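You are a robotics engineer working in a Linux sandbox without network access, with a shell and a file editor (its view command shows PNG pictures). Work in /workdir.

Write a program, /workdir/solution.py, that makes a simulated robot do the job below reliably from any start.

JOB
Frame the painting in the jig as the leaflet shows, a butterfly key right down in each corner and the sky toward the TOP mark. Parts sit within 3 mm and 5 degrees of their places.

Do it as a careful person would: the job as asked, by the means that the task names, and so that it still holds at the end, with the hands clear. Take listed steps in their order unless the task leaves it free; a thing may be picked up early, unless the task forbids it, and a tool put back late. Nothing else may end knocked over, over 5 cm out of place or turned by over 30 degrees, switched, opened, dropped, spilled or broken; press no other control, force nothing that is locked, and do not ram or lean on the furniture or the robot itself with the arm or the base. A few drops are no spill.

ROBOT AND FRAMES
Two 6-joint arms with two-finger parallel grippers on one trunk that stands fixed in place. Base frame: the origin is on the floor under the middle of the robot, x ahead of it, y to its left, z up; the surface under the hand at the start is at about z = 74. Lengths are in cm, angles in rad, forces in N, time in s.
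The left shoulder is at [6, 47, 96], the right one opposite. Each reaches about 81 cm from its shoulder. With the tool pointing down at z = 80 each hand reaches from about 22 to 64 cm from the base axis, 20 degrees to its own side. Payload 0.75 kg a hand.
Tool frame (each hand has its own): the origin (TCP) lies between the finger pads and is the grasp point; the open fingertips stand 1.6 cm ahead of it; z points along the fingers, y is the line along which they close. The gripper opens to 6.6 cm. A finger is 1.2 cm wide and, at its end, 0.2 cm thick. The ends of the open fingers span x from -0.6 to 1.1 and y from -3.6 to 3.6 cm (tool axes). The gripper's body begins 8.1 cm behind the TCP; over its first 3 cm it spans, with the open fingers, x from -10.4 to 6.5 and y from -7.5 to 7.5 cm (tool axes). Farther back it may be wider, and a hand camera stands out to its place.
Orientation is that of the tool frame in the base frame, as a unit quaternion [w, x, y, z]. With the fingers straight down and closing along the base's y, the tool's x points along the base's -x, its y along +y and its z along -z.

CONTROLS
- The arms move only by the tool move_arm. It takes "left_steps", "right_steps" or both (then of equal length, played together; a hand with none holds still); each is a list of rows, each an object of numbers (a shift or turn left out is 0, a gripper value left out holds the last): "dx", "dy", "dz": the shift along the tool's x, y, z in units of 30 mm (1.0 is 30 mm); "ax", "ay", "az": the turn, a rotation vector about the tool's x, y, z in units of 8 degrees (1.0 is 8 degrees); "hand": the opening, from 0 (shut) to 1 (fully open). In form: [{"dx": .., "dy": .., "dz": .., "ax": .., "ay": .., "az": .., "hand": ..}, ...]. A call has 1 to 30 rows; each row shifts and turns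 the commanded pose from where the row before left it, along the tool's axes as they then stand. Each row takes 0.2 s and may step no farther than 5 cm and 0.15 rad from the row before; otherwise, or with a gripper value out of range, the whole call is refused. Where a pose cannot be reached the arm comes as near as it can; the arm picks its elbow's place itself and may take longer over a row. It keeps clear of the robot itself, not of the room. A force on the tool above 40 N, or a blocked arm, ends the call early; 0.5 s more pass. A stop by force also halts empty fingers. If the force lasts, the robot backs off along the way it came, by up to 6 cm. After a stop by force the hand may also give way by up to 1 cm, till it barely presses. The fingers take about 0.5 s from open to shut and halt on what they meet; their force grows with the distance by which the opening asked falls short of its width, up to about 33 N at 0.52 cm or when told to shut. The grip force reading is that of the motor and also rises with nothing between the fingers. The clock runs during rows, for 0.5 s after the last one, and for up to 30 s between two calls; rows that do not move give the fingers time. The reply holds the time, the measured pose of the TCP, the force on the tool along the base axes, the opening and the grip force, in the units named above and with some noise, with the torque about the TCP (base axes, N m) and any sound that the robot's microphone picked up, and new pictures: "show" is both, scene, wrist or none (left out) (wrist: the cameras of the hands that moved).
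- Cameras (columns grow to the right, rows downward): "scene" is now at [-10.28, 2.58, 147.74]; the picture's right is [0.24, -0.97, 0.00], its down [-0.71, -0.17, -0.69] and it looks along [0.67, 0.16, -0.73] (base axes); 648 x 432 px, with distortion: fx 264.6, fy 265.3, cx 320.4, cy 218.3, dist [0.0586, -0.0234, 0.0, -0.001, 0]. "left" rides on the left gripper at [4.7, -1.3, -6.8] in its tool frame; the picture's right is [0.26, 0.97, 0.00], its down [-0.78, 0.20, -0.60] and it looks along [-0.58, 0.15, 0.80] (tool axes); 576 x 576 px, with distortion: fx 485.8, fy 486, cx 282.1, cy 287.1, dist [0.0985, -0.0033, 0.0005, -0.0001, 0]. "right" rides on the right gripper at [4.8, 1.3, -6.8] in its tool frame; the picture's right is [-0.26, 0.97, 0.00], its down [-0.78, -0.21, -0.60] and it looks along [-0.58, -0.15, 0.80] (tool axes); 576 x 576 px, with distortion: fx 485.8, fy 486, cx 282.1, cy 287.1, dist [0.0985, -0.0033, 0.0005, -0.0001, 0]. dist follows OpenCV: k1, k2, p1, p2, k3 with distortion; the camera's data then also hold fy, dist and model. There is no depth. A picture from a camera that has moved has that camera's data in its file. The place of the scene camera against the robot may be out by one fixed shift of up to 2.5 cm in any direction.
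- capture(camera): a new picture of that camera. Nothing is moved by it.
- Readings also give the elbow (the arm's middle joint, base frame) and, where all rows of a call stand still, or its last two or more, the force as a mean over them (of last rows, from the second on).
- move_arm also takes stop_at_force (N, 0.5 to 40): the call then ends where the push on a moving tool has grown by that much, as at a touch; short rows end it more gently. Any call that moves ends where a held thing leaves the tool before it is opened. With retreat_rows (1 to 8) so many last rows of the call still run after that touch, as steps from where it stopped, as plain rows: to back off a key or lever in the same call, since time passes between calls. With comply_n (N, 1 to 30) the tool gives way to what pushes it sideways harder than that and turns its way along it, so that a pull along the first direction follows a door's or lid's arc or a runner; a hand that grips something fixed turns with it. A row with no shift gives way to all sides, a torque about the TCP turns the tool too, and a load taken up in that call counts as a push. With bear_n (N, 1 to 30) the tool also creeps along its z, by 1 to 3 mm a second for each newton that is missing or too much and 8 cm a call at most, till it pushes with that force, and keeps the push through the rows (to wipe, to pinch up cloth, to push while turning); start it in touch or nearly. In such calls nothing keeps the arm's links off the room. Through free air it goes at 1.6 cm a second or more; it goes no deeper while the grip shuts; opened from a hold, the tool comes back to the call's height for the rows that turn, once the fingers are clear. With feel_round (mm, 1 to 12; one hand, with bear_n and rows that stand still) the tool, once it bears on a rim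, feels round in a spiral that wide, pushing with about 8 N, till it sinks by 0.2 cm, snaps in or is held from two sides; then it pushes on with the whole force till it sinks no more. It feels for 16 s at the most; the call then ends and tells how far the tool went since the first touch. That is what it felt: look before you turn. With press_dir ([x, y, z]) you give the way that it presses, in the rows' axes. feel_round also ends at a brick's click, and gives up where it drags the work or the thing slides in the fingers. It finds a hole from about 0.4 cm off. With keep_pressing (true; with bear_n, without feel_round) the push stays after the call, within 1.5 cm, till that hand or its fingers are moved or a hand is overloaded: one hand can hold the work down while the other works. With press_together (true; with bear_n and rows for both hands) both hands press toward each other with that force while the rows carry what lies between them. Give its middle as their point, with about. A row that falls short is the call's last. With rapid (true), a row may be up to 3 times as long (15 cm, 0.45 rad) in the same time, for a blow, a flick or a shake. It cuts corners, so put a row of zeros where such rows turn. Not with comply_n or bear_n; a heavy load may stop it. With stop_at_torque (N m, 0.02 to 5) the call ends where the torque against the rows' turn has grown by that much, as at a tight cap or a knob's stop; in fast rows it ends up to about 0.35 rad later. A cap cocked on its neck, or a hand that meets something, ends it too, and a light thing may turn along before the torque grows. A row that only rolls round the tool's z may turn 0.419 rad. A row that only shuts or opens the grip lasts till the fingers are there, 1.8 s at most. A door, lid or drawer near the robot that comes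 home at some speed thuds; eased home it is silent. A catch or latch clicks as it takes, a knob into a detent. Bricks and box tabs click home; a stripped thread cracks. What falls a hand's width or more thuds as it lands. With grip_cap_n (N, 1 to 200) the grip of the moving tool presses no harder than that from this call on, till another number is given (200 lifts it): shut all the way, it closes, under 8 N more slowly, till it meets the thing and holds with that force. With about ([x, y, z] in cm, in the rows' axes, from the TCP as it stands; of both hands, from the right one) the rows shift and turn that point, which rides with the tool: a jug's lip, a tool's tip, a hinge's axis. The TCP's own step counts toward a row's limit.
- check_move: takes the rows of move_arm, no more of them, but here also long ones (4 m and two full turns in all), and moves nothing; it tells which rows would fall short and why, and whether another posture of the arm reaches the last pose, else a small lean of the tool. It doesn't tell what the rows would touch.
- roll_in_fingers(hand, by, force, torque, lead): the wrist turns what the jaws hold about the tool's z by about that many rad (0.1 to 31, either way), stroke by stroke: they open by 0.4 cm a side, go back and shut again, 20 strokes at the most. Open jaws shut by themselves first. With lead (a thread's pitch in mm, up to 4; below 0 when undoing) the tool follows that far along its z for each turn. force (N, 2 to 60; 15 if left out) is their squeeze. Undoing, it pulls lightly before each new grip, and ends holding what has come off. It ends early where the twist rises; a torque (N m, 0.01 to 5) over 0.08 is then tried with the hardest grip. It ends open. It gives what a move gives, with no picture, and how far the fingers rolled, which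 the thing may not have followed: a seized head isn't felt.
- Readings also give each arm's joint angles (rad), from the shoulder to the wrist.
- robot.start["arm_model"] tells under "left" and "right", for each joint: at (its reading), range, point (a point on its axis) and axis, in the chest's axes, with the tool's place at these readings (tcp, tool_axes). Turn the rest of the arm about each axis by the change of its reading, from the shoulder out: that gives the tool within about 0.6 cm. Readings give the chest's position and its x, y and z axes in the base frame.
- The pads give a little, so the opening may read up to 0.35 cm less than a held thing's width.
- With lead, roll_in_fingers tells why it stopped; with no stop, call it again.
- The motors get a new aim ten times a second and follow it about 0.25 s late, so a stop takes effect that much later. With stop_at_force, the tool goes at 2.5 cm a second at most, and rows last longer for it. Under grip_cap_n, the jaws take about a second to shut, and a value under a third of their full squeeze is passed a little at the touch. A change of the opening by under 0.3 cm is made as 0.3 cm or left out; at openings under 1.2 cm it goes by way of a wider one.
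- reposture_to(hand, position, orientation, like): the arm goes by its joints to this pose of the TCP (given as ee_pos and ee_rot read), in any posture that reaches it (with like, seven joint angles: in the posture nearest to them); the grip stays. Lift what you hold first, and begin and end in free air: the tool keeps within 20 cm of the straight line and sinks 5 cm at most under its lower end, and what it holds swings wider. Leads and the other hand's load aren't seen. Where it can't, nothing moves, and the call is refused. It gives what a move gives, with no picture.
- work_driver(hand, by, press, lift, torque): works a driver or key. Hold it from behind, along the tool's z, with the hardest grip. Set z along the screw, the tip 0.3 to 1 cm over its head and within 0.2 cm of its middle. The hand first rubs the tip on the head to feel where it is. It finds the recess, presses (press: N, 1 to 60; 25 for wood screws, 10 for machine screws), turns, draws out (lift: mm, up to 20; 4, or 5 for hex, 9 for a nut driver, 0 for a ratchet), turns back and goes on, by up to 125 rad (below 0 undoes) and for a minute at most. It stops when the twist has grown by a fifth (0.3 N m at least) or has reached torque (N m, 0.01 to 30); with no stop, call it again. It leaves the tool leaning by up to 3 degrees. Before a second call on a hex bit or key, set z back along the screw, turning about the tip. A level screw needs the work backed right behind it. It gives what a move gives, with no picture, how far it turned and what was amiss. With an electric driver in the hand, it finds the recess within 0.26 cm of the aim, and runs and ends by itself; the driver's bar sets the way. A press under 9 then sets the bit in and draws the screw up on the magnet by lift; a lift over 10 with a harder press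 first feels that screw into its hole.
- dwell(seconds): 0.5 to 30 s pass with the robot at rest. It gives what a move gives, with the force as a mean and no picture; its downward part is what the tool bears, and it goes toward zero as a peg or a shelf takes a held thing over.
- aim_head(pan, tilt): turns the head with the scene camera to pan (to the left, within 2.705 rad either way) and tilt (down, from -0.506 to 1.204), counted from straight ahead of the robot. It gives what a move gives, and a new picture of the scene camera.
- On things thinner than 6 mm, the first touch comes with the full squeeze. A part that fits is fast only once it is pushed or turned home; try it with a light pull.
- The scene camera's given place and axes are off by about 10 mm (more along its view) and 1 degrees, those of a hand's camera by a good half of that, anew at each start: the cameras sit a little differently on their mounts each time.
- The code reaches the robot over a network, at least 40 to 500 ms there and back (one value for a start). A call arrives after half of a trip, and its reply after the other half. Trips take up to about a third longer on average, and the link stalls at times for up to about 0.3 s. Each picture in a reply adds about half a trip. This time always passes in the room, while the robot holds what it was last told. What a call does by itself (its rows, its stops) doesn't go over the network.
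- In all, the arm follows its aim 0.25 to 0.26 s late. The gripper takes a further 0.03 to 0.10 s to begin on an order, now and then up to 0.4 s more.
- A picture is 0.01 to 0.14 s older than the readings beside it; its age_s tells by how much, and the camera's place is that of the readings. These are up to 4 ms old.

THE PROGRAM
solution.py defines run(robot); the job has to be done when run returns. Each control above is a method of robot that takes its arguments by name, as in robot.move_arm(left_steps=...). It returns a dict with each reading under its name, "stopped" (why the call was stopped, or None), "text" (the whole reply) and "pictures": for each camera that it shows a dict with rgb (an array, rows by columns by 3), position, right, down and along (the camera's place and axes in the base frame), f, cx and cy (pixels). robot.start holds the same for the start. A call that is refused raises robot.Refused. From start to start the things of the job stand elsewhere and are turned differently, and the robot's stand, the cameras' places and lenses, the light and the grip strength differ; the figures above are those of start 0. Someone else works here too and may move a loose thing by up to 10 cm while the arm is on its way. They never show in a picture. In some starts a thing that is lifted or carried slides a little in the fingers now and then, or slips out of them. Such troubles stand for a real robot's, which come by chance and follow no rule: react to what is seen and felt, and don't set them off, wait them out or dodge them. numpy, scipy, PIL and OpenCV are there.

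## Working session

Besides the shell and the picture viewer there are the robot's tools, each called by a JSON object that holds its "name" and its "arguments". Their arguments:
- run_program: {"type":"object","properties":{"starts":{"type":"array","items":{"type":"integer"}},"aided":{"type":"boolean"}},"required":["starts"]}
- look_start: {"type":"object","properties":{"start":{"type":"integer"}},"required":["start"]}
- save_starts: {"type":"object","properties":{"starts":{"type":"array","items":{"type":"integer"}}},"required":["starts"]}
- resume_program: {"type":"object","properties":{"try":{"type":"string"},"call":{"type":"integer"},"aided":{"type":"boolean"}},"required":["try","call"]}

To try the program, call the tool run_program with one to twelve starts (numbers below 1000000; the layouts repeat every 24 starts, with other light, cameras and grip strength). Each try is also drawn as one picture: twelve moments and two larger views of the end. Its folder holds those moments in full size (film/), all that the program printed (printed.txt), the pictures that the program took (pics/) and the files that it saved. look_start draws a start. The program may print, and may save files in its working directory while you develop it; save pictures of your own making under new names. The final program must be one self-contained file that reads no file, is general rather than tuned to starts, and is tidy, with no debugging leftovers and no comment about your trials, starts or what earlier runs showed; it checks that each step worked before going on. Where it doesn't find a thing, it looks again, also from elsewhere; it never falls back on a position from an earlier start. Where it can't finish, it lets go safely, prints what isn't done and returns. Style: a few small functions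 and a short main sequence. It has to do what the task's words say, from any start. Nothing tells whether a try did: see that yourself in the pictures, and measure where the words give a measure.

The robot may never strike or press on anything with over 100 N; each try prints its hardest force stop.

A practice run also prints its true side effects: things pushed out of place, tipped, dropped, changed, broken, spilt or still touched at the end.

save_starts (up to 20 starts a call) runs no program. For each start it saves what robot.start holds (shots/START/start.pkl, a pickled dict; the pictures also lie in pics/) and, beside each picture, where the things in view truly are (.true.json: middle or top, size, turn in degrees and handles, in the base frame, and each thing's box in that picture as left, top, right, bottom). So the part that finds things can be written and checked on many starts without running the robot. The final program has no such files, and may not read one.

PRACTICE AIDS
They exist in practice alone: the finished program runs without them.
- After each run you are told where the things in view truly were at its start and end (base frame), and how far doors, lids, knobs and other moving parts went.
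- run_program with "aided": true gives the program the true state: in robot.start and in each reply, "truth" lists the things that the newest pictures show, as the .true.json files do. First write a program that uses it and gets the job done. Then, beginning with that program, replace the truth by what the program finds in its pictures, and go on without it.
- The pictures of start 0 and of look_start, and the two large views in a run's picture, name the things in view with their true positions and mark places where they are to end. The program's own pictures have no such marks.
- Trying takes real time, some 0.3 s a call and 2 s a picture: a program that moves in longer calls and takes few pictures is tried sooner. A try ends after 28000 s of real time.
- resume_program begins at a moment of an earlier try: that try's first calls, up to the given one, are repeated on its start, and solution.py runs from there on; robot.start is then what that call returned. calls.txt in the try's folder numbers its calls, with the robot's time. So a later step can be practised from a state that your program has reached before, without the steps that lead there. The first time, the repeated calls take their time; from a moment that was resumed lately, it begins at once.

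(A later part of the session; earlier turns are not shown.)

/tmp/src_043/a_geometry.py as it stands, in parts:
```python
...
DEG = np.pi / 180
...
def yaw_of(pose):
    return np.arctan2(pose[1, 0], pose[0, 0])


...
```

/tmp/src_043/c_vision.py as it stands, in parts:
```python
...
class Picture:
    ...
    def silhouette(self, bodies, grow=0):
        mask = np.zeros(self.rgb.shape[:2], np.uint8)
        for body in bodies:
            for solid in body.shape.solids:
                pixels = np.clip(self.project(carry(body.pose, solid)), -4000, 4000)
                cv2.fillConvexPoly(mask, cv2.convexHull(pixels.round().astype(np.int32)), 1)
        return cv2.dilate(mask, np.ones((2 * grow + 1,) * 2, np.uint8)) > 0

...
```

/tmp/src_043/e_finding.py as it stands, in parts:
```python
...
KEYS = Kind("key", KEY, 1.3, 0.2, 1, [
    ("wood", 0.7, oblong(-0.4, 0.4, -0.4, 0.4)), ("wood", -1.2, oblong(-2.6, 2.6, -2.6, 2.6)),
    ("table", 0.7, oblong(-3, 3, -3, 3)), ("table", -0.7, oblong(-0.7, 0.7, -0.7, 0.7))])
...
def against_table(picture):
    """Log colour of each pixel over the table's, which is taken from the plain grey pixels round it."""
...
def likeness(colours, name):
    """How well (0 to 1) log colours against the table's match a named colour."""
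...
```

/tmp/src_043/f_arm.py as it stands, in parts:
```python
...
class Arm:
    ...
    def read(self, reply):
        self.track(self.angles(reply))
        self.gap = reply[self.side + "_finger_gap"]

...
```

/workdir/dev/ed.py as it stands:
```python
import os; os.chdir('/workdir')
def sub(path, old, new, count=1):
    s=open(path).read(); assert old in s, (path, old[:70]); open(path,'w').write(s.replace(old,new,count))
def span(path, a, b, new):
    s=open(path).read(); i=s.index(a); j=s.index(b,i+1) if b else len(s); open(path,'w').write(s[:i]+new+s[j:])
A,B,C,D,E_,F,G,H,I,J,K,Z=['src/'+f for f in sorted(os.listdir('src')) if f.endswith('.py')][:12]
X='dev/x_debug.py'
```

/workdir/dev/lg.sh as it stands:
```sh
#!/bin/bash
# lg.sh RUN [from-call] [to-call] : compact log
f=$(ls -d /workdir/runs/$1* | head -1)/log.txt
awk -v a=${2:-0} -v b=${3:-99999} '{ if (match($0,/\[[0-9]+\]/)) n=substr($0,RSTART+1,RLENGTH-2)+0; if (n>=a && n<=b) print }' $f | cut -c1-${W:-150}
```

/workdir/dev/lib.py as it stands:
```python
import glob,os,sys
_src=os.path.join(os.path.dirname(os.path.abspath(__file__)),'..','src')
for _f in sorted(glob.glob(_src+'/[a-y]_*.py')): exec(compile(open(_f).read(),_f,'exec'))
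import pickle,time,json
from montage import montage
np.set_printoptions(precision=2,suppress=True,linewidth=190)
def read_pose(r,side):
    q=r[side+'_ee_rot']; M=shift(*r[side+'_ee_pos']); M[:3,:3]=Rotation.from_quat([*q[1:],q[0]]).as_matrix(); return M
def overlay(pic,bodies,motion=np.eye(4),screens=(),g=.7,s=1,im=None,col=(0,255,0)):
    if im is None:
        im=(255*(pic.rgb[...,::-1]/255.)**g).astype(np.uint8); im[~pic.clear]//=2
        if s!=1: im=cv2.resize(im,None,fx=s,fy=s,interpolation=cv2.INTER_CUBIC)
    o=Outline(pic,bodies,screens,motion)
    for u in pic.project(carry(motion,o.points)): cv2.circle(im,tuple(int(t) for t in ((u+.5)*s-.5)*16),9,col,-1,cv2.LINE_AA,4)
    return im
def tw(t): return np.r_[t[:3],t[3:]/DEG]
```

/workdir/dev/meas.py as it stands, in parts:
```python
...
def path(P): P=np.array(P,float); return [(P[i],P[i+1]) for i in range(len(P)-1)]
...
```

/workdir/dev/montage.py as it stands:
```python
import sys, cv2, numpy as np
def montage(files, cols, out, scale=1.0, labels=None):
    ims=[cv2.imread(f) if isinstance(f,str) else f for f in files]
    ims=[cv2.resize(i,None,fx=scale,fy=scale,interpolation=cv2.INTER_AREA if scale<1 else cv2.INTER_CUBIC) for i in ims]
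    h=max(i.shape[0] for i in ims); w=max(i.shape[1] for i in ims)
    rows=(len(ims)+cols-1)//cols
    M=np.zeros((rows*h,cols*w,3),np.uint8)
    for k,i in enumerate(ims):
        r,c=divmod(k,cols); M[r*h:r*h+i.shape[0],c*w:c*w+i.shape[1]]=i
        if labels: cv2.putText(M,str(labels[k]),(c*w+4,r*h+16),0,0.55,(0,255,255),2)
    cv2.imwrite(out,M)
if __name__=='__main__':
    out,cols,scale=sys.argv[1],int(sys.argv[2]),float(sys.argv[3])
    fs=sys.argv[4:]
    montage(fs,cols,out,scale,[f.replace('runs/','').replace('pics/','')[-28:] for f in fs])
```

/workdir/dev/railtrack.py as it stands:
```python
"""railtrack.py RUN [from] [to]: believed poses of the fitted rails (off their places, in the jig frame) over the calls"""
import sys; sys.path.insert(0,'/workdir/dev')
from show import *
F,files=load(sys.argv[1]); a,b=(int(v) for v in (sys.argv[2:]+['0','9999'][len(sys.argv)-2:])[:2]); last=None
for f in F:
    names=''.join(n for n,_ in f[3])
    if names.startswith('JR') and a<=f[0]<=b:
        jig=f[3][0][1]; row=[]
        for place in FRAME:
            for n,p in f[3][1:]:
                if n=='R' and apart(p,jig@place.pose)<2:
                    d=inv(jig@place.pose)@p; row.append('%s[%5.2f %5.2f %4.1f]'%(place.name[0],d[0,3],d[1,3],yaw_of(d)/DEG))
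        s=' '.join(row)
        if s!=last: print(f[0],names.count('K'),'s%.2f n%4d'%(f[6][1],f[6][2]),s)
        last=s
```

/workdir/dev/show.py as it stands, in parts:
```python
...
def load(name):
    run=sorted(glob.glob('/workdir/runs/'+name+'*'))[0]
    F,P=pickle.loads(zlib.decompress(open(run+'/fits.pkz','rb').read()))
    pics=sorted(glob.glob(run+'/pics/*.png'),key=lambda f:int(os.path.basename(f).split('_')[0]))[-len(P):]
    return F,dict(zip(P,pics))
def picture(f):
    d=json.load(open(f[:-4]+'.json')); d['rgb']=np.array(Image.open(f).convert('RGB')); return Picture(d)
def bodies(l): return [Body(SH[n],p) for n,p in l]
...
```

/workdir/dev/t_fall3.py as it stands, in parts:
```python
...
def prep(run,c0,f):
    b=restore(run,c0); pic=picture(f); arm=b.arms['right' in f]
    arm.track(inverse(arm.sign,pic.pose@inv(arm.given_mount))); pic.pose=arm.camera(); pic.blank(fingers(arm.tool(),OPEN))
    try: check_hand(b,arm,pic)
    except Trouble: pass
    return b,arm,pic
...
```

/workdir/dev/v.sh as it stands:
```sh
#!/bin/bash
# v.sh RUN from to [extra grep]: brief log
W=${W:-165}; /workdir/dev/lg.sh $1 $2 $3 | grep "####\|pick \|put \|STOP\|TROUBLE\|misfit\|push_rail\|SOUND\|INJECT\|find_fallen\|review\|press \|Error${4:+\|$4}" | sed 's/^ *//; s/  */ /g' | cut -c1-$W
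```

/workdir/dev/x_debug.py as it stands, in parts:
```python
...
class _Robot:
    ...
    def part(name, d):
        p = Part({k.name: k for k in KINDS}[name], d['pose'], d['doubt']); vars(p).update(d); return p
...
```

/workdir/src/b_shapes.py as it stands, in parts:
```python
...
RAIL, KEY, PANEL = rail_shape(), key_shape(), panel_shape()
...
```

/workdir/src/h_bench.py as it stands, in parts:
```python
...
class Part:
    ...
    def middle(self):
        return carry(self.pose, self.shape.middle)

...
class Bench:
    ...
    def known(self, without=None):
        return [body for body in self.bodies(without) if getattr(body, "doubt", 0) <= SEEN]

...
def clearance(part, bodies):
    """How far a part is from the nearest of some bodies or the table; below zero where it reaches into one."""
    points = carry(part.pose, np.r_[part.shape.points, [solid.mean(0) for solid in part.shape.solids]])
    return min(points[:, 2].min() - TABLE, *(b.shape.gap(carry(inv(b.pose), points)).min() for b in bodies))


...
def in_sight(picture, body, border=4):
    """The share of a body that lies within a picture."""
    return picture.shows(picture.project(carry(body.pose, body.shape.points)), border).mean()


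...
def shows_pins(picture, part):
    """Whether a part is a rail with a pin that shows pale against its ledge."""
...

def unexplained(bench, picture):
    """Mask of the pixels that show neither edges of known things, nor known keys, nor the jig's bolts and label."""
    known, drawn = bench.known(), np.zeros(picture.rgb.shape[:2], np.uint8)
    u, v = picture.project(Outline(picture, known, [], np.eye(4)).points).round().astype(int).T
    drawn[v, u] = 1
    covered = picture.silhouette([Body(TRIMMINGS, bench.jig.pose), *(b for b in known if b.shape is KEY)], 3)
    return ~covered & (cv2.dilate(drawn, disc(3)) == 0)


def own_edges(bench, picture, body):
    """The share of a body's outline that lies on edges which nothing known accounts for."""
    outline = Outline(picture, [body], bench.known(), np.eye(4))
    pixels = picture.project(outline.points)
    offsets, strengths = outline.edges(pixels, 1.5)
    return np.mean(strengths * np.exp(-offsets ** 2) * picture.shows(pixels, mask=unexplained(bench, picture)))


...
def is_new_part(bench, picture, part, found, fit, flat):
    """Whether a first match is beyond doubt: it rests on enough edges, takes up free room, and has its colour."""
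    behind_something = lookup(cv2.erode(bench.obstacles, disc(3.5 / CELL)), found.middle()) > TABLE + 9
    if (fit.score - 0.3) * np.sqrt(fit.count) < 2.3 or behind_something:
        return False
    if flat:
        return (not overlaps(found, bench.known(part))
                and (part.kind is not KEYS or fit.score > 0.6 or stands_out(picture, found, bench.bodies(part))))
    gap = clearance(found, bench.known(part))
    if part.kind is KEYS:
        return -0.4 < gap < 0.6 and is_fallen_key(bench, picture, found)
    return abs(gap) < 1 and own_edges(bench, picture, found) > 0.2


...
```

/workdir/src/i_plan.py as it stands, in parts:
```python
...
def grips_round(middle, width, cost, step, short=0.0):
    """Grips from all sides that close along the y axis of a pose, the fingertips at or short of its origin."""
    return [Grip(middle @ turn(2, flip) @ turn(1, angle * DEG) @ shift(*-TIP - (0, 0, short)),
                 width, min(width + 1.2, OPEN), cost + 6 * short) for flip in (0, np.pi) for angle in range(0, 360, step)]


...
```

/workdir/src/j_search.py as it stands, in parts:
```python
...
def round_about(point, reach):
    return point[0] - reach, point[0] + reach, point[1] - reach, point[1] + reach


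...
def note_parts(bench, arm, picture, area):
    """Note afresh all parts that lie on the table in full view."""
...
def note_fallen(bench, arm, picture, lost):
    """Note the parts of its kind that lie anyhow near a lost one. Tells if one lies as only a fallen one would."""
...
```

```bash
cd /workdir && sed -i 's/                 width, min(width + 1.2, OPEN), cost + 6 \* short) for flip in (0, np.pi) for angle in range(0, 360, step)\]/                 width, min(width + 1.2, OPEN), cost + 6 * short)\n            for flip in (0, np.pi) for angle in range(0, 360, step)]/' src/i_plan.py && for s in 168 169 170 171 172 173 174 175 177; do python3 dev/railtrack.py 043_start$s | tail -1; done
cd dev && cat > t_fall6.py <<'EOF'
"""replay the first pictures of all searches for fallen rails and panels with the present code"""
from t_fall3 import *
import lib
def pl(p): P=p.pose; return '%s(%.1f %.1f %.1f y%.0f t%.0f)'%(p.kind.name[0],*p.middle(),yaw_of(P)/DEG,np.arccos(np.clip(P[2,2],-1,1))/DEG)
def allcases():
    for run in sorted(glob.glob('/workdir/runs/0[34]*_start*')):
        run=os.path.basename(run); f='/workdir/runs/%s/log.txt'%run
        if run<'032' or not os.path.exists(f) or not os.path.exists(f[:-7]+'fits.pkz'): continue
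        log=open(f).read()
        found=re.findall(r'\[(\d+)\] find_fallen (rail|barn panel|spruce panel) \[([^\]]*)\].*?\[(\d+)\] (=find_fallen [^\n]*|####)',log,re.S)
        if not found: continue
        F,files=load(run)
        for c0,kind,at,c1,res in found:
            if os.path.exists('/workdir/runs/%s/state_%s.pkz'%(run,c0)): yield run,int(c0),kind,[(c,files[c]) for c in sorted(files) if int(c0)<c<=int(c1)],res
if __name__=='__main__':
  cases=list(allcases()); sel=sys.argv[1]
  for n,(run,c0,kind,pics,res) in enumerate(cases):
    if (sel in '01' and n%2!=int(sel)) or (sel not in '01' and str(n) not in sel.split(',')) or not pics: continue
    c,f=pics[0]; b,arm,pic=prep(run,c0,f); t=time.time()
    if not b.fallen: continue
    lost=b.fallen.pop(); before=b.known(); b.falls[lost.shape]+=1
    note_parts(b,arm,pic,round_about(lost.middle(),20)); mid=[p for p in b.known() if not any(p is q for q in before)]
    r=note_fallen(b,arm,pic,lost)
    old=re.findall(r"t([\d.]+)\) mid \[([^\]]*)\]",res.split('|')[0])
    print(n,run[1:3]+run[9:],c,len(pics),kind[0],'%.0fs'%(time.time()-t),'col',' '.join(pl(p) for p in mid if p.shape is lost.shape),'edge',' '.join(pl(p) for p in b.known() if not any(p is q for q in before+mid)),
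          '| old',' '.join('(%s t%.0f)'%(' '.join('%.1f'%float(v) for v in m.split()),float(t)) for t,m in old),flush=True)
EOF
(OMP_NUM_THREADS=1 OPENBLAS_NUM_THREADS=1 python3 t_fall6.py 0 > /tmp/f0.txt 2>&1 &) ; OMP_NUM_THREADS=1 OPENBLAS_NUM_THREADS=1 timeout 560 python3 t_fall6.py 1 > /tmp/f1.txt 2>&1; sort -n /tmp/f0.txt /tmp/f1.txt | cut -c1-190
```

```text
660 4 s0.00 n   0 t[ 0.11 -0.13  0.4] b[ 0.11  0.02  0.6] l[-0.04  0.04  0.4] r[ 0.15  0.01  0.4]
512 4 s0.00 n   0 t[-0.02  0.02 -1.2] b[-0.09 -0.32 -0.2] l[-0.04 -0.06  0.0] r[-0.39  0.04 -0.4]
498 4 s0.00 n   0 t[-0.14 -0.08 -0.2] b[-0.12  0.09 -0.4] l[-0.19  0.03 -0.3] r[-0.03  0.03 -0.4]
536 4 s0.00 n   0 t[ 0.06 -0.07  0.4] b[-0.03  0.00 -0.3] l[-0.01 -0.03  0.2] r[-0.02  0.02 -0.0]
663 4 s0.00 n   0 t[-0.09 -0.14  0.1] b[-0.10  0.13 -0.1] l[-0.15  0.11  0.4] r[ 0.06  0.03 -0.1]
521 4 s0.00 n   0 t[-0.13  0.03 -0.6] b[-0.10 -0.61  0.0] l[ 0.03  0.13 -0.6] r[-0.32  0.09  0.0]
575 4 s0.00 n   0 t[ 0.07 -0.05  0.3] b[ 0.08 -0.02  0.1] l[ 0.02 -0.01  0.2] r[ 0.00  0.01  0.2]
462 4 s0.00 n   0 t[-0.01 -0.14  0.1] b[ 0.08 -0.09  0.0] l[-0.11  0.03  0.0] r[-0.10 -0.03  0.1]
598 4 s0.00 n   0 t[-0.11 -0.09  0.2] b[-0.08  0.13 -0.5] l[-0.17 -0.02 -0.3] r[ 0.02  0.03  0.1]
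0 3277 94 1 r 5s col r(38.1 18.6 74.9 y-180 t0) edge  | old (38.1 18.6 74.9 t0)
1 3278 508 1 b 7s col  edge b(52.7 1.0 76.9 y-0 t0) | old (52.7 1.0 76.9 t2)
2 3279 91 1 r 4s col  edge r(38.9 -9.8 75.9 y-88 t0) | old (38.9 -9.8 75.9 t0)
3 3281 118 1 r 7s col r(44.8 10.6 75.7 y-65 t7) edge  | old (44.8 10.6 75.8 t7)
4 3281 495 1 s 10s col  edge s(36.3 0.7 77.3 y-166 t22) | old (36.3 0.7 77.2 t22)
5 33100 474 2 b 7s col  edge b(39.8 -31.2 74.8 y-20 t4) | old 
6 33107 193 1 r 3s col  edge r(50.7 -10.9 76.4 y0 t14) | old (50.7 -10.9 76.4 t14)
7 33109 531 1 s 3s col  edge s(53.1 -9.8 77.8 y-73 t1) | old (53.1 -9.8 77.8 t1)
8 33110 91 1 r 4s col  edge r(45.7 -5.7 75.9 y-89 t1) | old (45.7 -5.7 75.9 t1)
9 33113 48 1 r 6s col r(34.3 29.6 74.9 y-0 t0) edge  | old (31.1 22.1 74.9 t0) (34.3 29.6 74.9 t0)
10 33113 120 1 r 3s col r(47.9 20.0 76.1 y133 t8) edge  | old (47.9 20.0 76.1 t8)
11 33113 752 1 r 9s col  edge r(42.2 21.2 74.9 y10 t0) | old 
12 33113 906 2 r 3s col  edge r(50.9 5.6 76.4 y93 t12) | old (51.0 5.6 76.3 t12)
13 33113 1065 2 r 10s col  edge r(37.1 -2.4 76.8 y9 t0) | old (37.2 -2.4 76.7 t1)
14 33113 1086 1 r 8s col  edge r(37.3 1.6 76.0 y-29 t0) | old (37.3 1.6 76.0 t0)
15 35117 689 2 r 1s col  edge r(50.2 5.6 76.0 y180 t2) | old (50.0 5.8 76.1 t2)
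16 35118 176 1 r 7s col  edge r(33.9 12.1 74.9 y11 t0) | old 
17 35118 676 1 s 6s col s(35.4 -22.0 75.0 y87 t0) edge  | old (35.4 -22.0 75.0 t0)
18 35134 67 3 r 6s col  edge r(46.2 -1.8 75.9 y106 t1) | old 
19 35134 202 3 r 15s col r(52.5 25.9 74.9 y-88 t180) edge r(73.0 32.1 77.2 y-34 t111) | old (52.5 26.5 75.9 t5)
20 35134 222 1 r 6s col r(48.5 25.6 74.9 y-86 t180) edge r(42.8 37.5 76.2 y-176 t161) | old (48.5 25.5 74.9 t0) (48.5 25.8 74.9 t0)
21 35134 236 1 r 15s col  edge  | old (46.7 25.6 74.9 t0) (46.6 25.5 75.0 t4)
22 36140 469 1 b 1s col  edge b(47.6 -0.2 77.9 y-2 t2) | old (47.6 -0.2 77.7 t3)
23 36141 122 1 r 1s col r(56.9 24.3 74.9 y-136 t0) edge  | old (56.9 24.3 74.9 t0)
24 36142 80 1 r 1s col  edge r(36.9 -1.8 76.1 y-91 t1) | old (36.9 -1.8 76.1 t1)
25 39147 153 1 r 1s col r(54.1 28.2 74.9 y-98 t0) edge  | old 
26 39147 190 1 r 6s col r(31.2 10.2 74.9 y88 t0) edge  | old (31.3 10.2 74.9 t0)
27 39152 85 1 r 4s col r(38.3 36.9 74.9 y153 t0) edge  | old 
28 41164 311 1 r 3s col  edge r(47.3 -8.5 76.2 y-0 t12) | old (53.8 -1.0 76.1 t0) (47.2 -8.5 76.2 t12)
29 41165 164 2 r 7s col  edge r(45.1 -4.0 77.8 y-124 t0) | old 
30 41165 169 3 r 6s col  edge r(45.0 -4.0 77.8 y-124 t1) | old 
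31 41165 218 2 r 9s col  edge r(45.0 -4.1 77.8 y-124 t1) | old (45.0 -4.0 77.7 t1)
32 41166 445 1 b 1s col  edge b(43.6 -1.4 77.2 y1 t2) | old (43.6 -1.4 77.2 t2)
33 42165 168 1 r 8s col  edge r(45.1 -4.0 77.7 y-124 t0) | old (45.1 -4.0 77.7 t0)
34 43168 50 1 r 2s col r(44.8 22.7 74.9 y-17 t0) edge  | old (44.8 22.8 74.9 t0)
35 43168 131 1 r 4s col r(40.7 33.5 74.9 y158 t0) edge  | old (40.7 33.5 74.9 t0)
36 43172 100 1 r 17s col r(37.9 21.1 74.9 y32 t0) edge  | old (37.9 21.1 74.9 t0)
37 43174 142 1 r 4s col r(51.3 20.1 75.9 y-136 t8) edge  | old (51.3 20.1 75.9 t6)
38 43176 49 1 r 6s col r(45.5 22.3 74.9 y-3 t0) edge  | old (45.6 14.2 74.9 t0) (45.5 22.3 74.9 t0)
39 43176 133 3 r 6s col r(51.1 9.3 76.3 y-117 t13) edge  | old 
40 43176 205 2 r 7s col  edge r(51.4 8.7 76.2 y-107 t8) | old (51.4 8.7 76.2 t5)
41 43178 1058 1 b 2s col b(44.6 -30.0 75.0 y86 t0) edge  | old (44.6 -30.0 75.0 t0)
42 43178 1477 1 s 1s col s(47.6 -26.4 75.9 y21 t12) edge  | old (47.5 -26.6 75.0 t0)
43 43179 489 2 b 7s col  edge b(37.4 -32.6 75.0 y-170 t180) | old 
44 43179 918 2 b 8s col  edge b(46.9 -7.1 78.7 y81 t158) | old 
45 43179 926 1 b 3s col  edge b(49.9 -5.2 75.6 y180 t177) | old (52.6 -4.9 78.5 t0)
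46 43179 932 1 b 6s col  edge b(50.0 -5.2 75.8 y180 t179) | old (50.2 -5.2 76.6 t2)
```

```bash
cd /workdir/dev && cat > t_fall7.py <<'EOF'
"""details of accepted matches of fallen big parts"""
import lib
from t_fall6 import *
G=lib.__dict__; _new=G['is_new_part']; info={}
def is_new(bench,picture,part,found,fit,flat):
    r=_new(bench,picture,part,found,fit,flat)
    if r and part.kind is not KEYS:
        m=picture.silhouette([found])&picture.clear&~picture.silhouette(bench.known(part))
        m=picture.silhouette([found])&picture.clear; c=against_table(picture)[m]
        info[len(info)]=(found,'s%.2f n%d own%.2f cl%.2f pins%d wal%.2f wood%.2f med%s vis%.2f'%(fit.score,fit.count,own_edges(bench,picture,found),clearance(found,bench.known(part)),shows_pins(picture,found),likeness(c,'walnut').mean(),likeness(c,'wood').mean(),np.median(c,0),in_sight(picture,found)))
    return r
G['is_new_part']=is_new
cases=list(allcases()); ims=[]; names=[]
for n in map(int,sys.argv[1].split(',')):
    run,c0,kind,pics,res=cases[n]; c,f=pics[0]; b,arm,pic=prep(run,c0,f); info.clear()
    lost=b.fallen.pop(); before=b.known(); b.falls[lost.shape]+=1
    note_parts(b,arm,pic,round_about(lost.middle(),20)); note_fallen(b,arm,pic,lost); im=None
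    for found,t in info.values():
        if found.shape is lost.shape: print(n,pl(found),t,flush=True); im=overlay(pic,[found],im=im)
    if im is not None: ims.append(im); names.append(n)
if len(sys.argv)>2: montage(ims,4,'m.png',0.55,names)
EOF
export OMP_NUM_THREADS=1 OPENBLAS_NUM_THREADS=1; (python3 t_fall7.py 1,2,3,4,6,7,8,10,12,13,14,15,22,24,28,29,32,37,39,40,42,43,44 > /tmp/f0.txt 2>&1 &) ; python3 t_fall7.py 5,11,16,18,19,20,45,46 m; sleep 60; cat /tmp/f0.txt
```

```text
5 b(39.8 -31.2 74.8 y-20 t4) s0.78 n186 own0.78 cl-0.63 pins0 wal0.07 wood0.11 med[ 0.22  0.17 -0.25] vis0.77
11 r(42.2 21.2 74.6 y10 t2) s0.56 n292 own0.56 cl-0.39 pins1 wal0.78 wood0.02 med[-0.41 -0.75 -0.98] vis0.77
16 r(33.9 12.1 74.8 y11 t3) s0.77 n241 own0.75 cl-0.29 pins0 wal0.58 wood0.01 med[-0.43 -0.83 -1.18] vis0.70
18 r(46.2 -1.8 75.9 y106 t1) s0.80 n267 own0.79 cl-0.20 pins1 wal0.59 wood0.01 med[-0.42 -0.81 -1.16] vis0.99
19 r(52.5 25.9 74.9 y-88 t176) s0.84 n257 own0.83 cl-0.26 pins0 wal0.60 wood0.01 med[-0.44 -0.82 -1.16] vis1.00
19 r(72.6 31.5 76.7 y-34 t115) s0.59 n158 own0.57 cl-0.01 pins0 wal0.03 wood0.01 med[-0.79 -0.62 -0.4 ] vis0.56
20 r(48.5 25.6 74.8 y-86 t180) s0.87 n184 own0.87 cl-0.10 pins0 wal0.63 wood0.01 med[-0.41 -0.8  -1.13] vis1.00
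20 r(42.7 37.5 76.1 y-177 t161) s0.71 n147 own0.71 cl0.33 pins0 wal0.66 wood0.02 med[-0.34 -0.64 -0.82] vis0.33
45 b(49.9 -5.2 75.6 y-0 t2) s0.65 n162 own0.25 cl-0.60 pins0 wal0.54 wood0.41 med[ 0.05 -0.13 -0.43] vis1.00
46 b(50.0 -5.2 75.8 y-0 t1) s0.60 n139 own0.26 cl-0.50 pins0 wal0.52 wood0.38 med[ 0.01 -0.17 -0.48] vis1.00
1 b(52.7 1.0 76.9 y-0 t0) s0.88 n240 own0.44 cl-0.10 pins0 wal0.07 wood0.11 med[ 0.31  0.24 -0.5 ] vis1.00
2 r(38.9 -9.8 75.9 y-88 t0) s0.82 n283 own0.68 cl-0.27 pins1 wal0.76 wood0.01 med[-0.38 -0.74 -1.05] vis1.00
3 r(44.8 10.6 75.7 y-65 t7) s0.70 n354 own0.67 cl-0.08 pins1 wal0.71 wood0.02 med[-0.43 -0.79 -1.07] vis1.00
4 s(36.3 0.7 77.3 y-166 t22) s0.82 n253 own0.63 cl0.05 pins0 wal0.10 wood0.14 med[-0.06  0.08 -0.59] vis1.00
6 r(50.7 -10.9 76.4 y0 t14) s0.78 n372 own0.61 cl-0.23 pins1 wal0.51 wood0.01 med[-0.43 -0.84 -1.23] vis1.00
7 s(53.1 -9.8 77.8 y-73 t1) s0.88 n175 own0.70 cl-0.21 pins0 wal0.10 wood0.15 med[-0.01  0.14 -0.18] vis0.99
8 r(45.7 -5.7 75.9 y-89 t1) s0.84 n329 own0.66 cl-0.28 pins1 wal0.78 wood0.02 med[-0.36 -0.72 -1.01] vis1.00
10 r(47.9 20.0 76.1 y133 t8) s0.67 n343 own0.55 cl-0.16 pins1 wal0.76 wood0.02 med[-0.4  -0.74 -1.02] vis1.00
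12 r(50.9 5.6 76.4 y93 t12) s0.82 n354 own0.67 cl-0.40 pins1 wal0.50 wood0.01 med[-0.5  -0.9  -1.24] vis1.00
13 r(37.1 -2.4 76.8 y9 t0) s0.82 n280 own0.74 cl-0.10 pins1 wal0.50 wood0.01 med[-0.59 -0.98 -1.33] vis0.94
14 r(37.3 1.6 76.0 y-29 t0) s0.88 n264 own0.84 cl-0.09 pins1 wal0.57 wood0.01 med[-0.47 -0.87 -1.25] vis0.93
15 r(50.1 5.6 76.3 y-180 t3) s0.61 n180 own0.27 cl-0.69 pins0 wal0.68 wood0.08 med[-0.28 -0.55 -0.68] vis1.00
22 b(47.6 -0.2 77.7 y-2 t3) s0.86 n185 own0.63 cl-0.20 pins0 wal0.10 wood0.24 med[ 0.29  0.17 -0.48] vis1.00
24 r(36.8 -1.8 76.0 y-91 t1) s0.71 n333 own0.56 cl-0.16 pins1 wal0.71 wood0.01 med[-0.37 -0.75 -1.06] vis1.00
28 r(47.2 -8.5 76.2 y-0 t12) s0.74 n309 own0.57 cl-0.36 pins1 wal0.54 wood0.01 med[-0.49 -0.88 -1.25] vis0.97
29 r(45.1 -4.0 77.8 y-124 t0) s0.69 n256 own0.53 cl-0.15 pins1 wal0.88 wood0.02 med[-0.32 -0.66 -0.9 ] vis0.85
32 b(43.6 -1.4 77.2 y1 t2) s0.91 n226 own0.73 cl0.01 pins0 wal0.08 wood0.13 med[ 0.29  0.2  -0.53] vis1.00
37 r(51.3 20.1 75.9 y-136 t8) s0.82 n280 own0.77 cl-0.10 pins1 wal0.84 wood0.02 med[-0.27 -0.61 -0.89] vis0.91
39 r(51.1 9.3 76.3 y-117 t13) s0.76 n357 own0.70 cl-0.14 pins1 wal0.84 wood0.03 med[-0.31 -0.58 -0.76] vis1.00
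40 r(51.4 8.7 76.2 y-107 t8) s0.63 n289 own0.53 cl-0.83 pins1 wal0.84 wood0.03 med[-0.34 -0.64 -0.85] vis1.00
42 b(47.6 -26.4 75.9 y21 t12) s0.86 n212 own0.77 cl-0.22 pins0 wal0.11 wood0.16 med[ 0.08  0.23 -0.23] vis1.00
43 b(37.4 -32.6 74.9 y10 t1) s0.92 n155 own0.92 cl-0.20 pins0 wal0.16 wood0.83 med[0.27 0.25 0.12] vis0.95
```

View /workdir/dev/m.png

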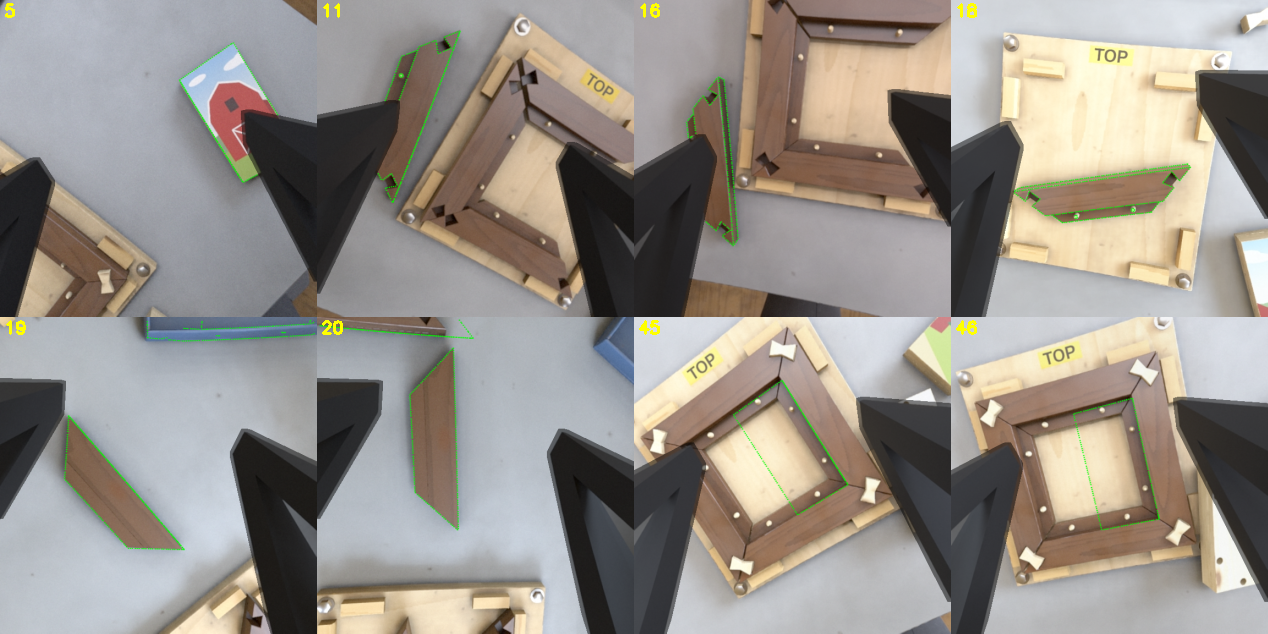

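```bash
cd /workdir && cat > /tmp/e3.py <<'EOF'
import sys; sys.path.insert(0,'/workdir/dev')
from ed import *
sub(H,'''    return abs(gap) < 1 and own_edges(bench, picture, found) > 0.2
''','''    return (abs(gap) < 1 and in_sight(picture, found) > 0.62 and own_edges(bench, picture, found) > 0.36
            and (part.shape is PANEL or shows_pins(picture, found) or is_walnut(picture, found)))
''')
sub(H,'''def unexplained(''','''def is_walnut(picture, body):
    return likeness(against_table(picture)[picture.silhouette([body]) & picture.clear], "walnut").mean() > 0.3


def unexplained(''')
EOF
python3 /tmp/e3.py; python3 dev/railtrack.py 043_start169 430 | cut -c1-120; python3 dev/railtrack.py 043_start173 420 | cut -c1-120; dev/v.sh 043_start169 430 600 | cut -c1-100;  dev/v.sh 043_start173 420 600 | cut -c1-100; cd dev; python3 t_fall7.py 15 m
```

```text
433 3 s0.69 n 730 t[-0.04 -0.08 -1.3] b[-0.05 -0.07 -0.3] l[ 0.03 -0.04  0.0] r[-0.22 -0.01 -0.2]
436 3 s0.66 n 947 t[-0.04 -0.08 -1.3] b[-0.08 -0.06 -0.5] l[-0.02 -0.07  0.0] r[-0.22 -0.01 -0.2]
444 3 s0.62 n1783 t[-0.04 -0.08 -1.3] b[-0.09 -0.03 -0.3] l[-0.06  0.01 -0.2] r[-0.22 -0.01 -0.2]
447 4 s0.75 n  60 t[-0.02  0.02 -1.2] b[-0.12 -0.07 -0.5] l[ 0.08 -0.05 -0.2] r[-0.07 -0.02 -0.3]
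461 4 s0.69 n 613 t[-0.02  0.02 -1.2] b[-0.12 -0.03 -0.3] l[ 0.08 -0.05 -0.2] r[-0.09 -0.04 -0.3]
464 4 s0.63 n 411 t[-0.02  0.02 -1.2] b[-0.10 -0.03 -0.2] l[ 0.06 -0.02 -0.2] r[-0.09 -0.04 -0.3]
468 4 s0.65 n 661 t[-0.02  0.02 -1.2] b[-0.09 -0.04 -0.2] l[-0.01 -0.04 -0.2] r[-0.09 -0.04 -0.3]
470 4 s0.79 n 313 t[-0.02  0.02 -1.2] b[-0.09 -0.02 -0.2] l[-0.01 -0.04 -0.2] r[-0.08 -0.03 -0.5]
472 4 s0.72 n 773 t[-0.02  0.02 -1.2] b[-0.10 -0.03 -0.3] l[-0.01 -0.04 -0.2] r[-0.08 -0.03 -0.5]
475 4 s0.74 n 636 t[-0.02  0.02 -1.2] b[-0.10 -0.03 -0.3] l[-0.05 -0.05 -0.0] r[-0.08 -0.04 -0.4]
478 4 s0.62 n 384 t[-0.02  0.02 -1.2] b[-0.10 -0.03 -0.3] l[-0.06 -0.06  0.0] r[-0.08 -0.04 -0.4]
482 4 s0.70 n 882 t[-0.02  0.02 -1.2] b[-0.08 -0.04 -0.2] l[-0.02 -0.06  0.0] r[-0.08 -0.04 -0.4]
484 4 s0.50 n 357 t[-0.02  0.02 -1.2] b[-0.09 -0.03 -0.3] l[-0.04 -0.06  0.0] r[-0.08 -0.04 -0.4]
486 4 s0.49 n  46 t[-0.02  0.02 -1.2] b[-0.09 -0.03 -0.3] l[-0.04 -0.06  0.0] r[-0.12  0.06 -0.8]
499 4 s0.60 n 232 t[-0.02  0.02 -1.2] b[-0.03 -0.56 -0.3] l[-0.04 -0.06  0.0] r[-0.12  0.06 -0.8]
503 4 s0.44 n 520 t[-0.02  0.02 -1.2] b[-0.03 -0.47 -0.3] l[-0.04 -0.06  0.0] r[-0.12  0.06 -0.8]
505 4 s0.74 n 281 t[-0.02  0.02 -1.2] b[-0.09 -0.32 -0.2] l[-0.04 -0.06  0.0] r[-0.39 -0.01 -0.5]
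512 4 s0.00 n   0 t[-0.02  0.02 -1.2] b[-0.09 -0.32 -0.2] l[-0.04 -0.06  0.0] r[-0.39  0.04 -0.4]
425 3 s0.76 n 742 t[-0.13  0.03 -0.6] b[ 0.13 -0.08 -0.1] l[ 0.03  0.05  0.1] r[ 0.01 -0.03 -0.1]
428 3 s0.63 n1359 t[-0.13  0.03 -0.6] b[ 0.13 -0.06 -0.2] l[ 0.02  0.05  0.2] r[ 0.01 -0.03 -0.1]
431 4 s0.71 n  45 t[-0.13  0.03 -0.6] b[ 0.16 -0.05 -0.1] l[-0.01  0.10 -0.2] r[ 0.01 -0.03 -0.1]
449 4 s0.64 n 638 t[-0.13  0.03 -0.6] b[ 0.16 -0.05 -0.1] l[ 0.02  0.12 -0.5] r[-0.02 -0.08  0.3]
452 4 s0.65 n 521 t[-0.13  0.03 -0.6] b[ 0.05 -0.00  0.0] l[-0.01  0.14 -0.6] r[-0.02 -0.08  0.3]
456 4 s0.63 n 771 t[-0.13  0.03 -0.6] b[ 0.04  0.00  0.1] l[ 0.01  0.15 -0.5] r[-0.02 -0.08  0.3]
458 4 s0.53 n 800 t[-0.13  0.03 -0.6] b[ 0.03 -0.01  0.2] l[ 0.03  0.13 -0.6] r[-0.06 -0.09  0.3]
460 4 s0.47 n 656 t[-0.13  0.03 -0.6] b[-0.05 -0.04  0.1] l[ 0.03  0.13 -0.6] r[-0.02 -0.13  0.1]
463 4 s0.50 n 353 t[-0.13  0.03 -0.6] b[-0.05 -0.04  0.1] l[ 0.03  0.13 -0.6] r[-0.09 -0.08 -0.2]
477 4 s0.81 n 330 t[-0.13  0.03 -0.6] b[ 0.07 -0.00  0.1] l[ 0.03  0.13 -0.6] r[-0.09 -0.08 -0.2]
480 4 s0.63 n 329 t[-0.13  0.03 -0.6] b[ 0.10 -0.19  0.1] l[ 0.03  0.13 -0.6] r[-0.09 -0.08 -0.2]
483 4 s0.81 n 333 t[-0.13  0.03 -0.6] b[ 0.09 -0.01  0.1] l[ 0.03  0.13 -0.6] r[-0.09 -0.08 -0.2]
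487 4 s0.52 n 513 t[-0.13  0.03 -0.6] b[ 0.10 -0.19  0.1] l[ 0.03  0.13 -0.6] r[-0.09 -0.08 -0.2]
489 4 s0.63 n 742 t[-0.13  0.03 -0.6] b[ 0.07 -0.62 -0.0] l[ 0.03  0.13 -0.6] r[-0.09 -0.08 -0.2]
491 4 s0.54 n 502 t[-0.13  0.03 -0.6] b[-0.05 -0.36  0.1] l[ 0.03  0.13 -0.6] r[-0.32 -0.13 -0.0]
497 4 s0.56 n 166 t[-0.13  0.03 -0.6] b[-0.09 -0.57  0.1] l[ 0.03  0.13 -0.6] r[-0.32 -0.13 -0.0]
507 4 s0.53 n 256 t[-0.13  0.03 -0.6] b[-0.05 -0.34  0.1] l[ 0.03  0.13 -0.6] r[-0.32 -0.13 -0.0]
511 4 s0.49 n 551 t[-0.13  0.03 -0.6] b[-0.04 -0.28  0.1] l[ 0.03  0.13 -0.6] r[-0.32 -0.13 -0.0]
513 4 s0.58 n 309 t[-0.13  0.03 -0.6] b[-0.10 -0.61  0.0] l[ 0.03  0.13 -0.6] r[-0.32 -0.13 -0.0]
521 4 s0.00 n   0 t[-0.13  0.03 -0.6] b[-0.10 -0.61  0.0] l[ 0.03  0.13 -0.6] r[-0.32  0.09  0.0]
[431] find_fallen key [42.4 5.77 77.82]
[433] =find_fallen ['(42.39 5.86 76.32 y-134.0 t5.2) mid [42.43 5.8 77.12]'] | truth []
[433] =misfit [0.12 0.61] off (0.01 -0.03 0.52 y0.1 t5.2) []
[433] press 18 [42.41 5.85 77.6 ]
[444] =misfit [0.07 0. ] off (-0.01 0.06 0.00 y0.4 t0.0) []
[444] #### fill barn panel t=1030 real=1273
[447] pick right barn panel (36.57 -33.83 74.00 y-79.6 t0.0) tilt -35 x -0.9 w 5.8 h 1.4
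[455] put barn panel (50.03 1.43 76.00 y0.6 t0.0)
[482] =misfit [0.08 0. ] off (0.07 0.01 0.00 y0.2 t0.0) []
[482] #### fill spruce panel t=1112 real=1381
[484] pick right spruce panel (35.95 -19.03 74.00 y1.5 t0.0) tilt -10 x -1.3 w 5.8 h 1.6
[492] put spruce panel (50.15 -4.55 76.00 y0.6 t0.0)
[503] =misfit [0.25 0.64] off (0.24 0.03 0.51 y-0.2 t1.1) []
[503] press 14 [50.21 -4.51 78.51]
[511] review ['barn panel']
[514] =misfit [0.05 0. ] off (0.02 0.01 0.00 y0.3 t0.0) []
[516] #### end t=1184 real=1461
[428] =misfit [0.04 0. ] off (-0.02 0.02 0.00 y0.8 t0.0) []
[428] #### fill barn panel t=881 real=1143
[431] pick right barn panel (43.05 -32.71 74.00 y-94.6 t0.0) tilt -24 x 0.4 w 5.8 h 1.3
[443] put barn panel (47.07 1.89 76.00 y-1.4 t0.0)
[456] =misfit [0.02 0. ] off (0.01 -0.01 0.00 y-0.1 t0.0) []
[456] #### fill spruce panel t=934 real=1204
[458] pick right spruce panel (38.93 -18.53 74.00 y-167.5 t0.0) tilt -10 x 0.2 w 5.8 h 1.6
[467] put spruce panel (46.87 -4.07 76.00 y-1.5 t0.0)
[487] =misfit [0.5 1.11] off (-0.49 -0.03 0.79 y0.0 t3.0) []
[487] #### fill spruce panel t=994 real=1299
[487] =misfit [0.5 1.11] off (-0.49 -0.03 0.79 y0.0 t3.0) []
[487] pick right spruce panel (46.24 -4.11 76.79 y-1.5 t3.0) tilt -10 x 0.2 w 5.8 h 1.9
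[496] put spruce panel (46.68 -4.07 76.00 y-1.4 t0.0)
[511] =misfit [0.23 0.2 ] off (-0.17 0.11 0.06 y0.2 t1.3) []
[511] press 14 [46.54 -3.96 78.06]
[520] review ['barn panel']
[523] =misfit [0.13 0. ] off (-0.06 0.10 0.00 y0.1 t0.0) []
[525] #### end t=1061 real=1396Traceback (most recent call last):
  File "/workdir/dev/t_fall7.py", line 21, in <module>
    if len(sys.argv)>2: montage(ims,4,'m.png',0.55,names)
                        ~~~~~~~^^^^^^^^^^^^^^^^^^^^^^^^^^
  File "/workdir/dev/montage.py", line 5, in montage
    h=max(i.shape[0] for i in ims); w=max(i.shape[1] for i in ims)
ValueError: max() iterable argument is empty
```

```bash
cd /workdir && cat dev/t_panel.py; python3 dev/t_panel.py 043; python3 dev/t_panel.py 041 | tail -12
```

```text
import glob,re,sys
import numpy as np
N=r'([-\d.]+)'
for name in ('barn','spruce'):
  rows=[]
  for f in sorted(sum((glob.glob('runs/%s_*/log.txt'%r) for r in sys.argv[1:]),[])):
    t=open(f).read()
    for m in re.finditer(r'pick (\w+) %s panel [^\n]*tilt (\S+) x (\S+)[^\n]*\n((?:(?!\] pick ).)*?)\] put %s panel \(%s %s [^\n]*\n(.*?)(?=\n *\[\d+\] (?:put|####))'%(name,name,N,N),t,re.S):
        body=m[7]; lu=re.findall(r'=line_up \(%s %s'%(N,N),body); g=re.search(r'let_go \(%s %s %s'%(N,N,N),body)
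        on=re.findall(r'\] on \w \S+ off \[ *%s +%s'%(N,N),body); on2=re.findall(r'=on \w \S+ off \[ *%s +%s +%s'%(N,N,N),body.split('let_go')[0])
        k=re.search(r'=misfit \[[^\]]*\] off \(%s %s %s'%(N,N,N),body)
        if not(g and k): continue
        rows.append((f[5:17].replace('_start','_'),m[1][0],m[2],m[3],*on[0],*on2[-1],k[1],k[2],k[3],len(re.findall(r'\] press ',body))))
  A=np.array([[float(v) for v in r[4:]] for r in rows]); print(name,len(rows),'mean',A.mean(0).round(2),'sd',A.std(0).round(2))
  for r in rows:
      if r[-1]: print('  ',*r)
barn 10 mean [ 0.03  0.02 -0.   -0.   -0.02  0.07 -0.01  0.    0.  ] sd [0.04 0.05 0.07 0.04 0.11 0.05 0.05 0.   0.  ]
spruce 14 mean [-0.    0.02 -0.02 -0.01  0.03  0.03  0.06  0.44  1.07] sd [0.07 0.04 0.07 0.06 0.16 0.23 0.04 0.31 0.7 ]
   043_169 r -10 -1.3 0.03 0.01 0.01 0. 0.19 0.24 0.03 0.51 1
   043_170 r -10 -1.3 0.09 -0.03 -0.02 0.03 -0.31 0.33 0.11 0.46 1
   043_171 r -18 0.3 -0.14 0.01 -0.1 -0.03 0.07 0.08 0.04 0.13 1
   043_173 r -10 0.2 0.11 0.02 0.07 -0.15 -0.25 -0.17 0.11 0.06 1
   043_174 r -18 0.3 -0.06 0.08 -0.07 0.02 0.12 0.40 -0.02 0.55 1
   043_175 r -10 0.2 0.04 0.05 -0.12 0.06 0.02 0.15 0.05 0.16 1
   043_177 r -18 0.3 -0.03 0.08 -0.1 0.05 -0.05 0.24 0.12 0.37 1
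   043_178 r -10 -0.2 0.07 0.05 0.06 -0.02 0.24 0.00 0.04 0.95 2
   043_178 r 0 -1.6 -0.03 0.02 0.07 0.04 0.18 -0.08 0.08 0.76 2
   043_178 r -24 1.9 -0.04 0.08 0.1 0.04 0.14 -0.16 0.10 0.70 2
   043_178 r 0 -0.1 -0.06 -0.02 -0. -0.03 0.15 -0.12 0.05 0.76 2
barn 8 mean [-0.03 -0.01 -0.01  0.02 -0.03 -0.01  0.    0.    0.  ] sd [0.06 0.07 0.06 0.05 0.1  0.05 0.08 0.   0.  ]
spruce 10 mean [-0.    0.03  0.03  0.04  0.01  0.17  0.06  0.28  0.8 ] sd [0.05 0.06 0.08 0.06 0.11 0.14 0.04 0.22 0.6 ]
   041_155 r -18 0.3 0.02 0.12 0.16 0.07 0.13 0.34 0.05 0.50 1
   041_156 r -18 0.3 0.09 -0.01 0.18 0.15 0.14 0.24 0.09 0.67 2
   041_157 r -18 0.3 -0.02 0.07 0.03 0.01 -0.01 0.22 0.09 0.23 1
   041_159 r -18 0.3 0.05 0.06 -0.03 -0.06 -0.1 0.31 0.05 0.40 1
   041_161 r -18 0.3 0.01 0.09 -0.02 0.03 -0.12 0.27 0.06 0.43 1
   041_163 r -18 0.3 -0.07 -0.01 -0.04 0.03 -0.03 0.00 0.13 0.20 1
   041_166 r -10 0.2 -0.09 -0.02 -0.04 0.15 0.18 0.30 0.07 0.35 1
```

```bash
cd /workdir && python3 dev/show.py 043_start169 497 499 503 cols=3 s=0.75 o=JRP 2>&1 | tail -1; grep -n capture runs/043_start169/calls.txt | sed -n '/^49[0-9]\|^50[0-9]/p' | cut -c1-60; dev/lg.sh 043_start169 492 503 | cut -c1-130 | sed 's/^ *//' | grep -v "=align J \|=align K"
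```

```text
493:493 1136.2 s capture
495:495 1140.7 s capture
497:497 1143.9 s capture
499:499 1147.1 s capture
503:503 1154.2 s capture
505:505 1157.7 s capture
[492] put spruce panel (50.15 -4.55 76.00 y0.6 t0.0)
[493] =align P pic493 s0.83 n210 d[-0.13  0.04  0.02] r[ 0.3 -0.1 -0.2]
[493] =align JRRRRKKKKP pic493 s0.00 n0 d[0. 0. 0.] r[0. 0. 0.]
[494] =route r q[ 0.8   0.95  0.8  -0.08  1.29 -2.29] miss [-3.  1. -1. -1.  1.  2.]
[495] =align P pic495 s0.79 n218 d[-0.1   0.04  0.04] r[ 0.3 -0.1 -0.3]
[495] =align JRRRRKKKKP pic495 s0.78 n143 d[-0.   -0.07 -0.02] r[ 0.1  0.2 -0.1]
[496] =to r 1.8 off [ 0.08 -0.12 -0.12] [-0.  -0.  -0.2] F[1. 1. 1.]
[497] =align P pic497 s0.87 n217 d[-0.11  0.04  0.03] r[ 0.3  0.  -0.3]
[497] =align JRRRRKKKKP pic497 s0.75 n334 d[ 0.03 -0.03 -0.04] r[ 0.2  0.1 -0.1]
[497] =align R pic497 s0.84 n112 d[-0.46  0.19  0.11] r[ 0.1  0.1 -0.1]
[497] =align R pic497 s0.83 n113 d[-0.53 -0.07  0.  ] r[ 0.  0. -0.]
[498] =to r 0.6 off [ 0.02  0.01 -0.11] [-0.3 -0.1  0.2] F[2. 0. 0.]
[499] =align P pic499 s0.86 n215 d[-0.13  0.03  0.01] r[ 0.3 -0.  -0.3]
[499] =align JRRRRKKKKP pic499 s0.60 n232 d[ 0.06 -0.02 -0.05] r[-0.1 -0.1  0. ]
[499] =align R pic499 s0.86 n123 d[ 0.08  0.1  -0.03] r[ 0.  -0.1 -0.1]
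[499] =align R pic499 s0.86 n123 d[ 0.09 -0.01  0.  ] r[ 0.  0. -0.]
[499] =line_up (50.00 -4.61 77.07 y1.0 t0.3) truth []
[499] on r 0.6 off [ 0.03  0.01 -0.13] [-0.4 -0.1  0.3] F[2. 0. 0.]
[500] =on r 0.0 off [0.01 0.   0.19] [-0.2 -0.1  0.2] F[2. 1. 1.]
[500] let_go (49.98 -4.58 76.84 y0.8 t0.2)
[501] =fingers_to 6.60 -> 6.59
[503] =align JRRRRKKKKP pic503 s0.44 n520 d[ 0.   -0.08 -0.16] r[-0.2 -0.   0.2]
[503] =align R pic503 s0.77 n159 d[ 0.09  0.24 -0.02] r[ 0.2 -0.1 -0.1]
[503] =align R pic503 s0.85 n119 d[-0.38 -0.1  -0.04] r[-0.1  0.3  0.4]
[503] =align R pic503 s0.88 n134 d[0.15 0.07 0.  ] r[0.  0.  0.1]
[503] =align R pic503 s0.85 n91 d[-0.27 -0.07  0.  ] r[0.  0.  0.3]
[503] =align P pic503 s0.76 n201 d[-0.01  0.01  0.  ] r[ 0.   0.  -0.4]
[503] =align P pic503 s0.97 n199 d[ 0.27  0.05 -0.33] r[-0.4 -0.8 -0.3]
[503] =misfit [0.25 0.64] off (0.24 0.03 0.51 y-0.2 t1.1) []
[503] press 14 [50.21 -4.51 78.51]
```

View /workdir/dev/m.png

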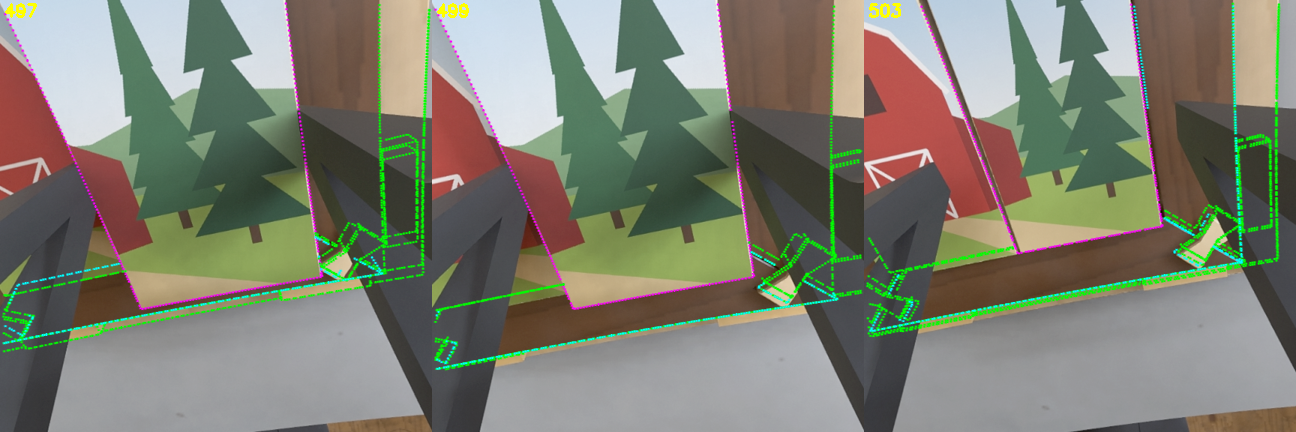

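```bash
cd /workdir/dev && cat > t_z.py <<'EOF'
from show import *
run,c=sys.argv[1],int(sys.argv[2]); F,files=load(run); pic=picture(files[c]); fits=[f for f in F if f[0]==c]; ims=[]; s=2.2
def crop(im): return im[int(290*s):int(500*s)]
raw=cv2.resize((255*(pic.rgb[...,::-1]/255.)**.6).astype(np.uint8),None,fx=s,fy=s,interpolation=cv2.INTER_CUBIC)
for f in (fits[1],fits[-1]):
    pic.pose=f[1]; pic.clear=np.unpackbits(f[7]).reshape(576,576)>0
    ims.append(crop(overlay(pic,bodies(f[3]),f[6][0],bodies(f[4]),s=s,im=raw.copy())))
cv2.imwrite('m.png',np.vstack([crop(raw)]+ims))
EOF
python3 t_z.py 043_start169 497
```

```text
(no output)
```

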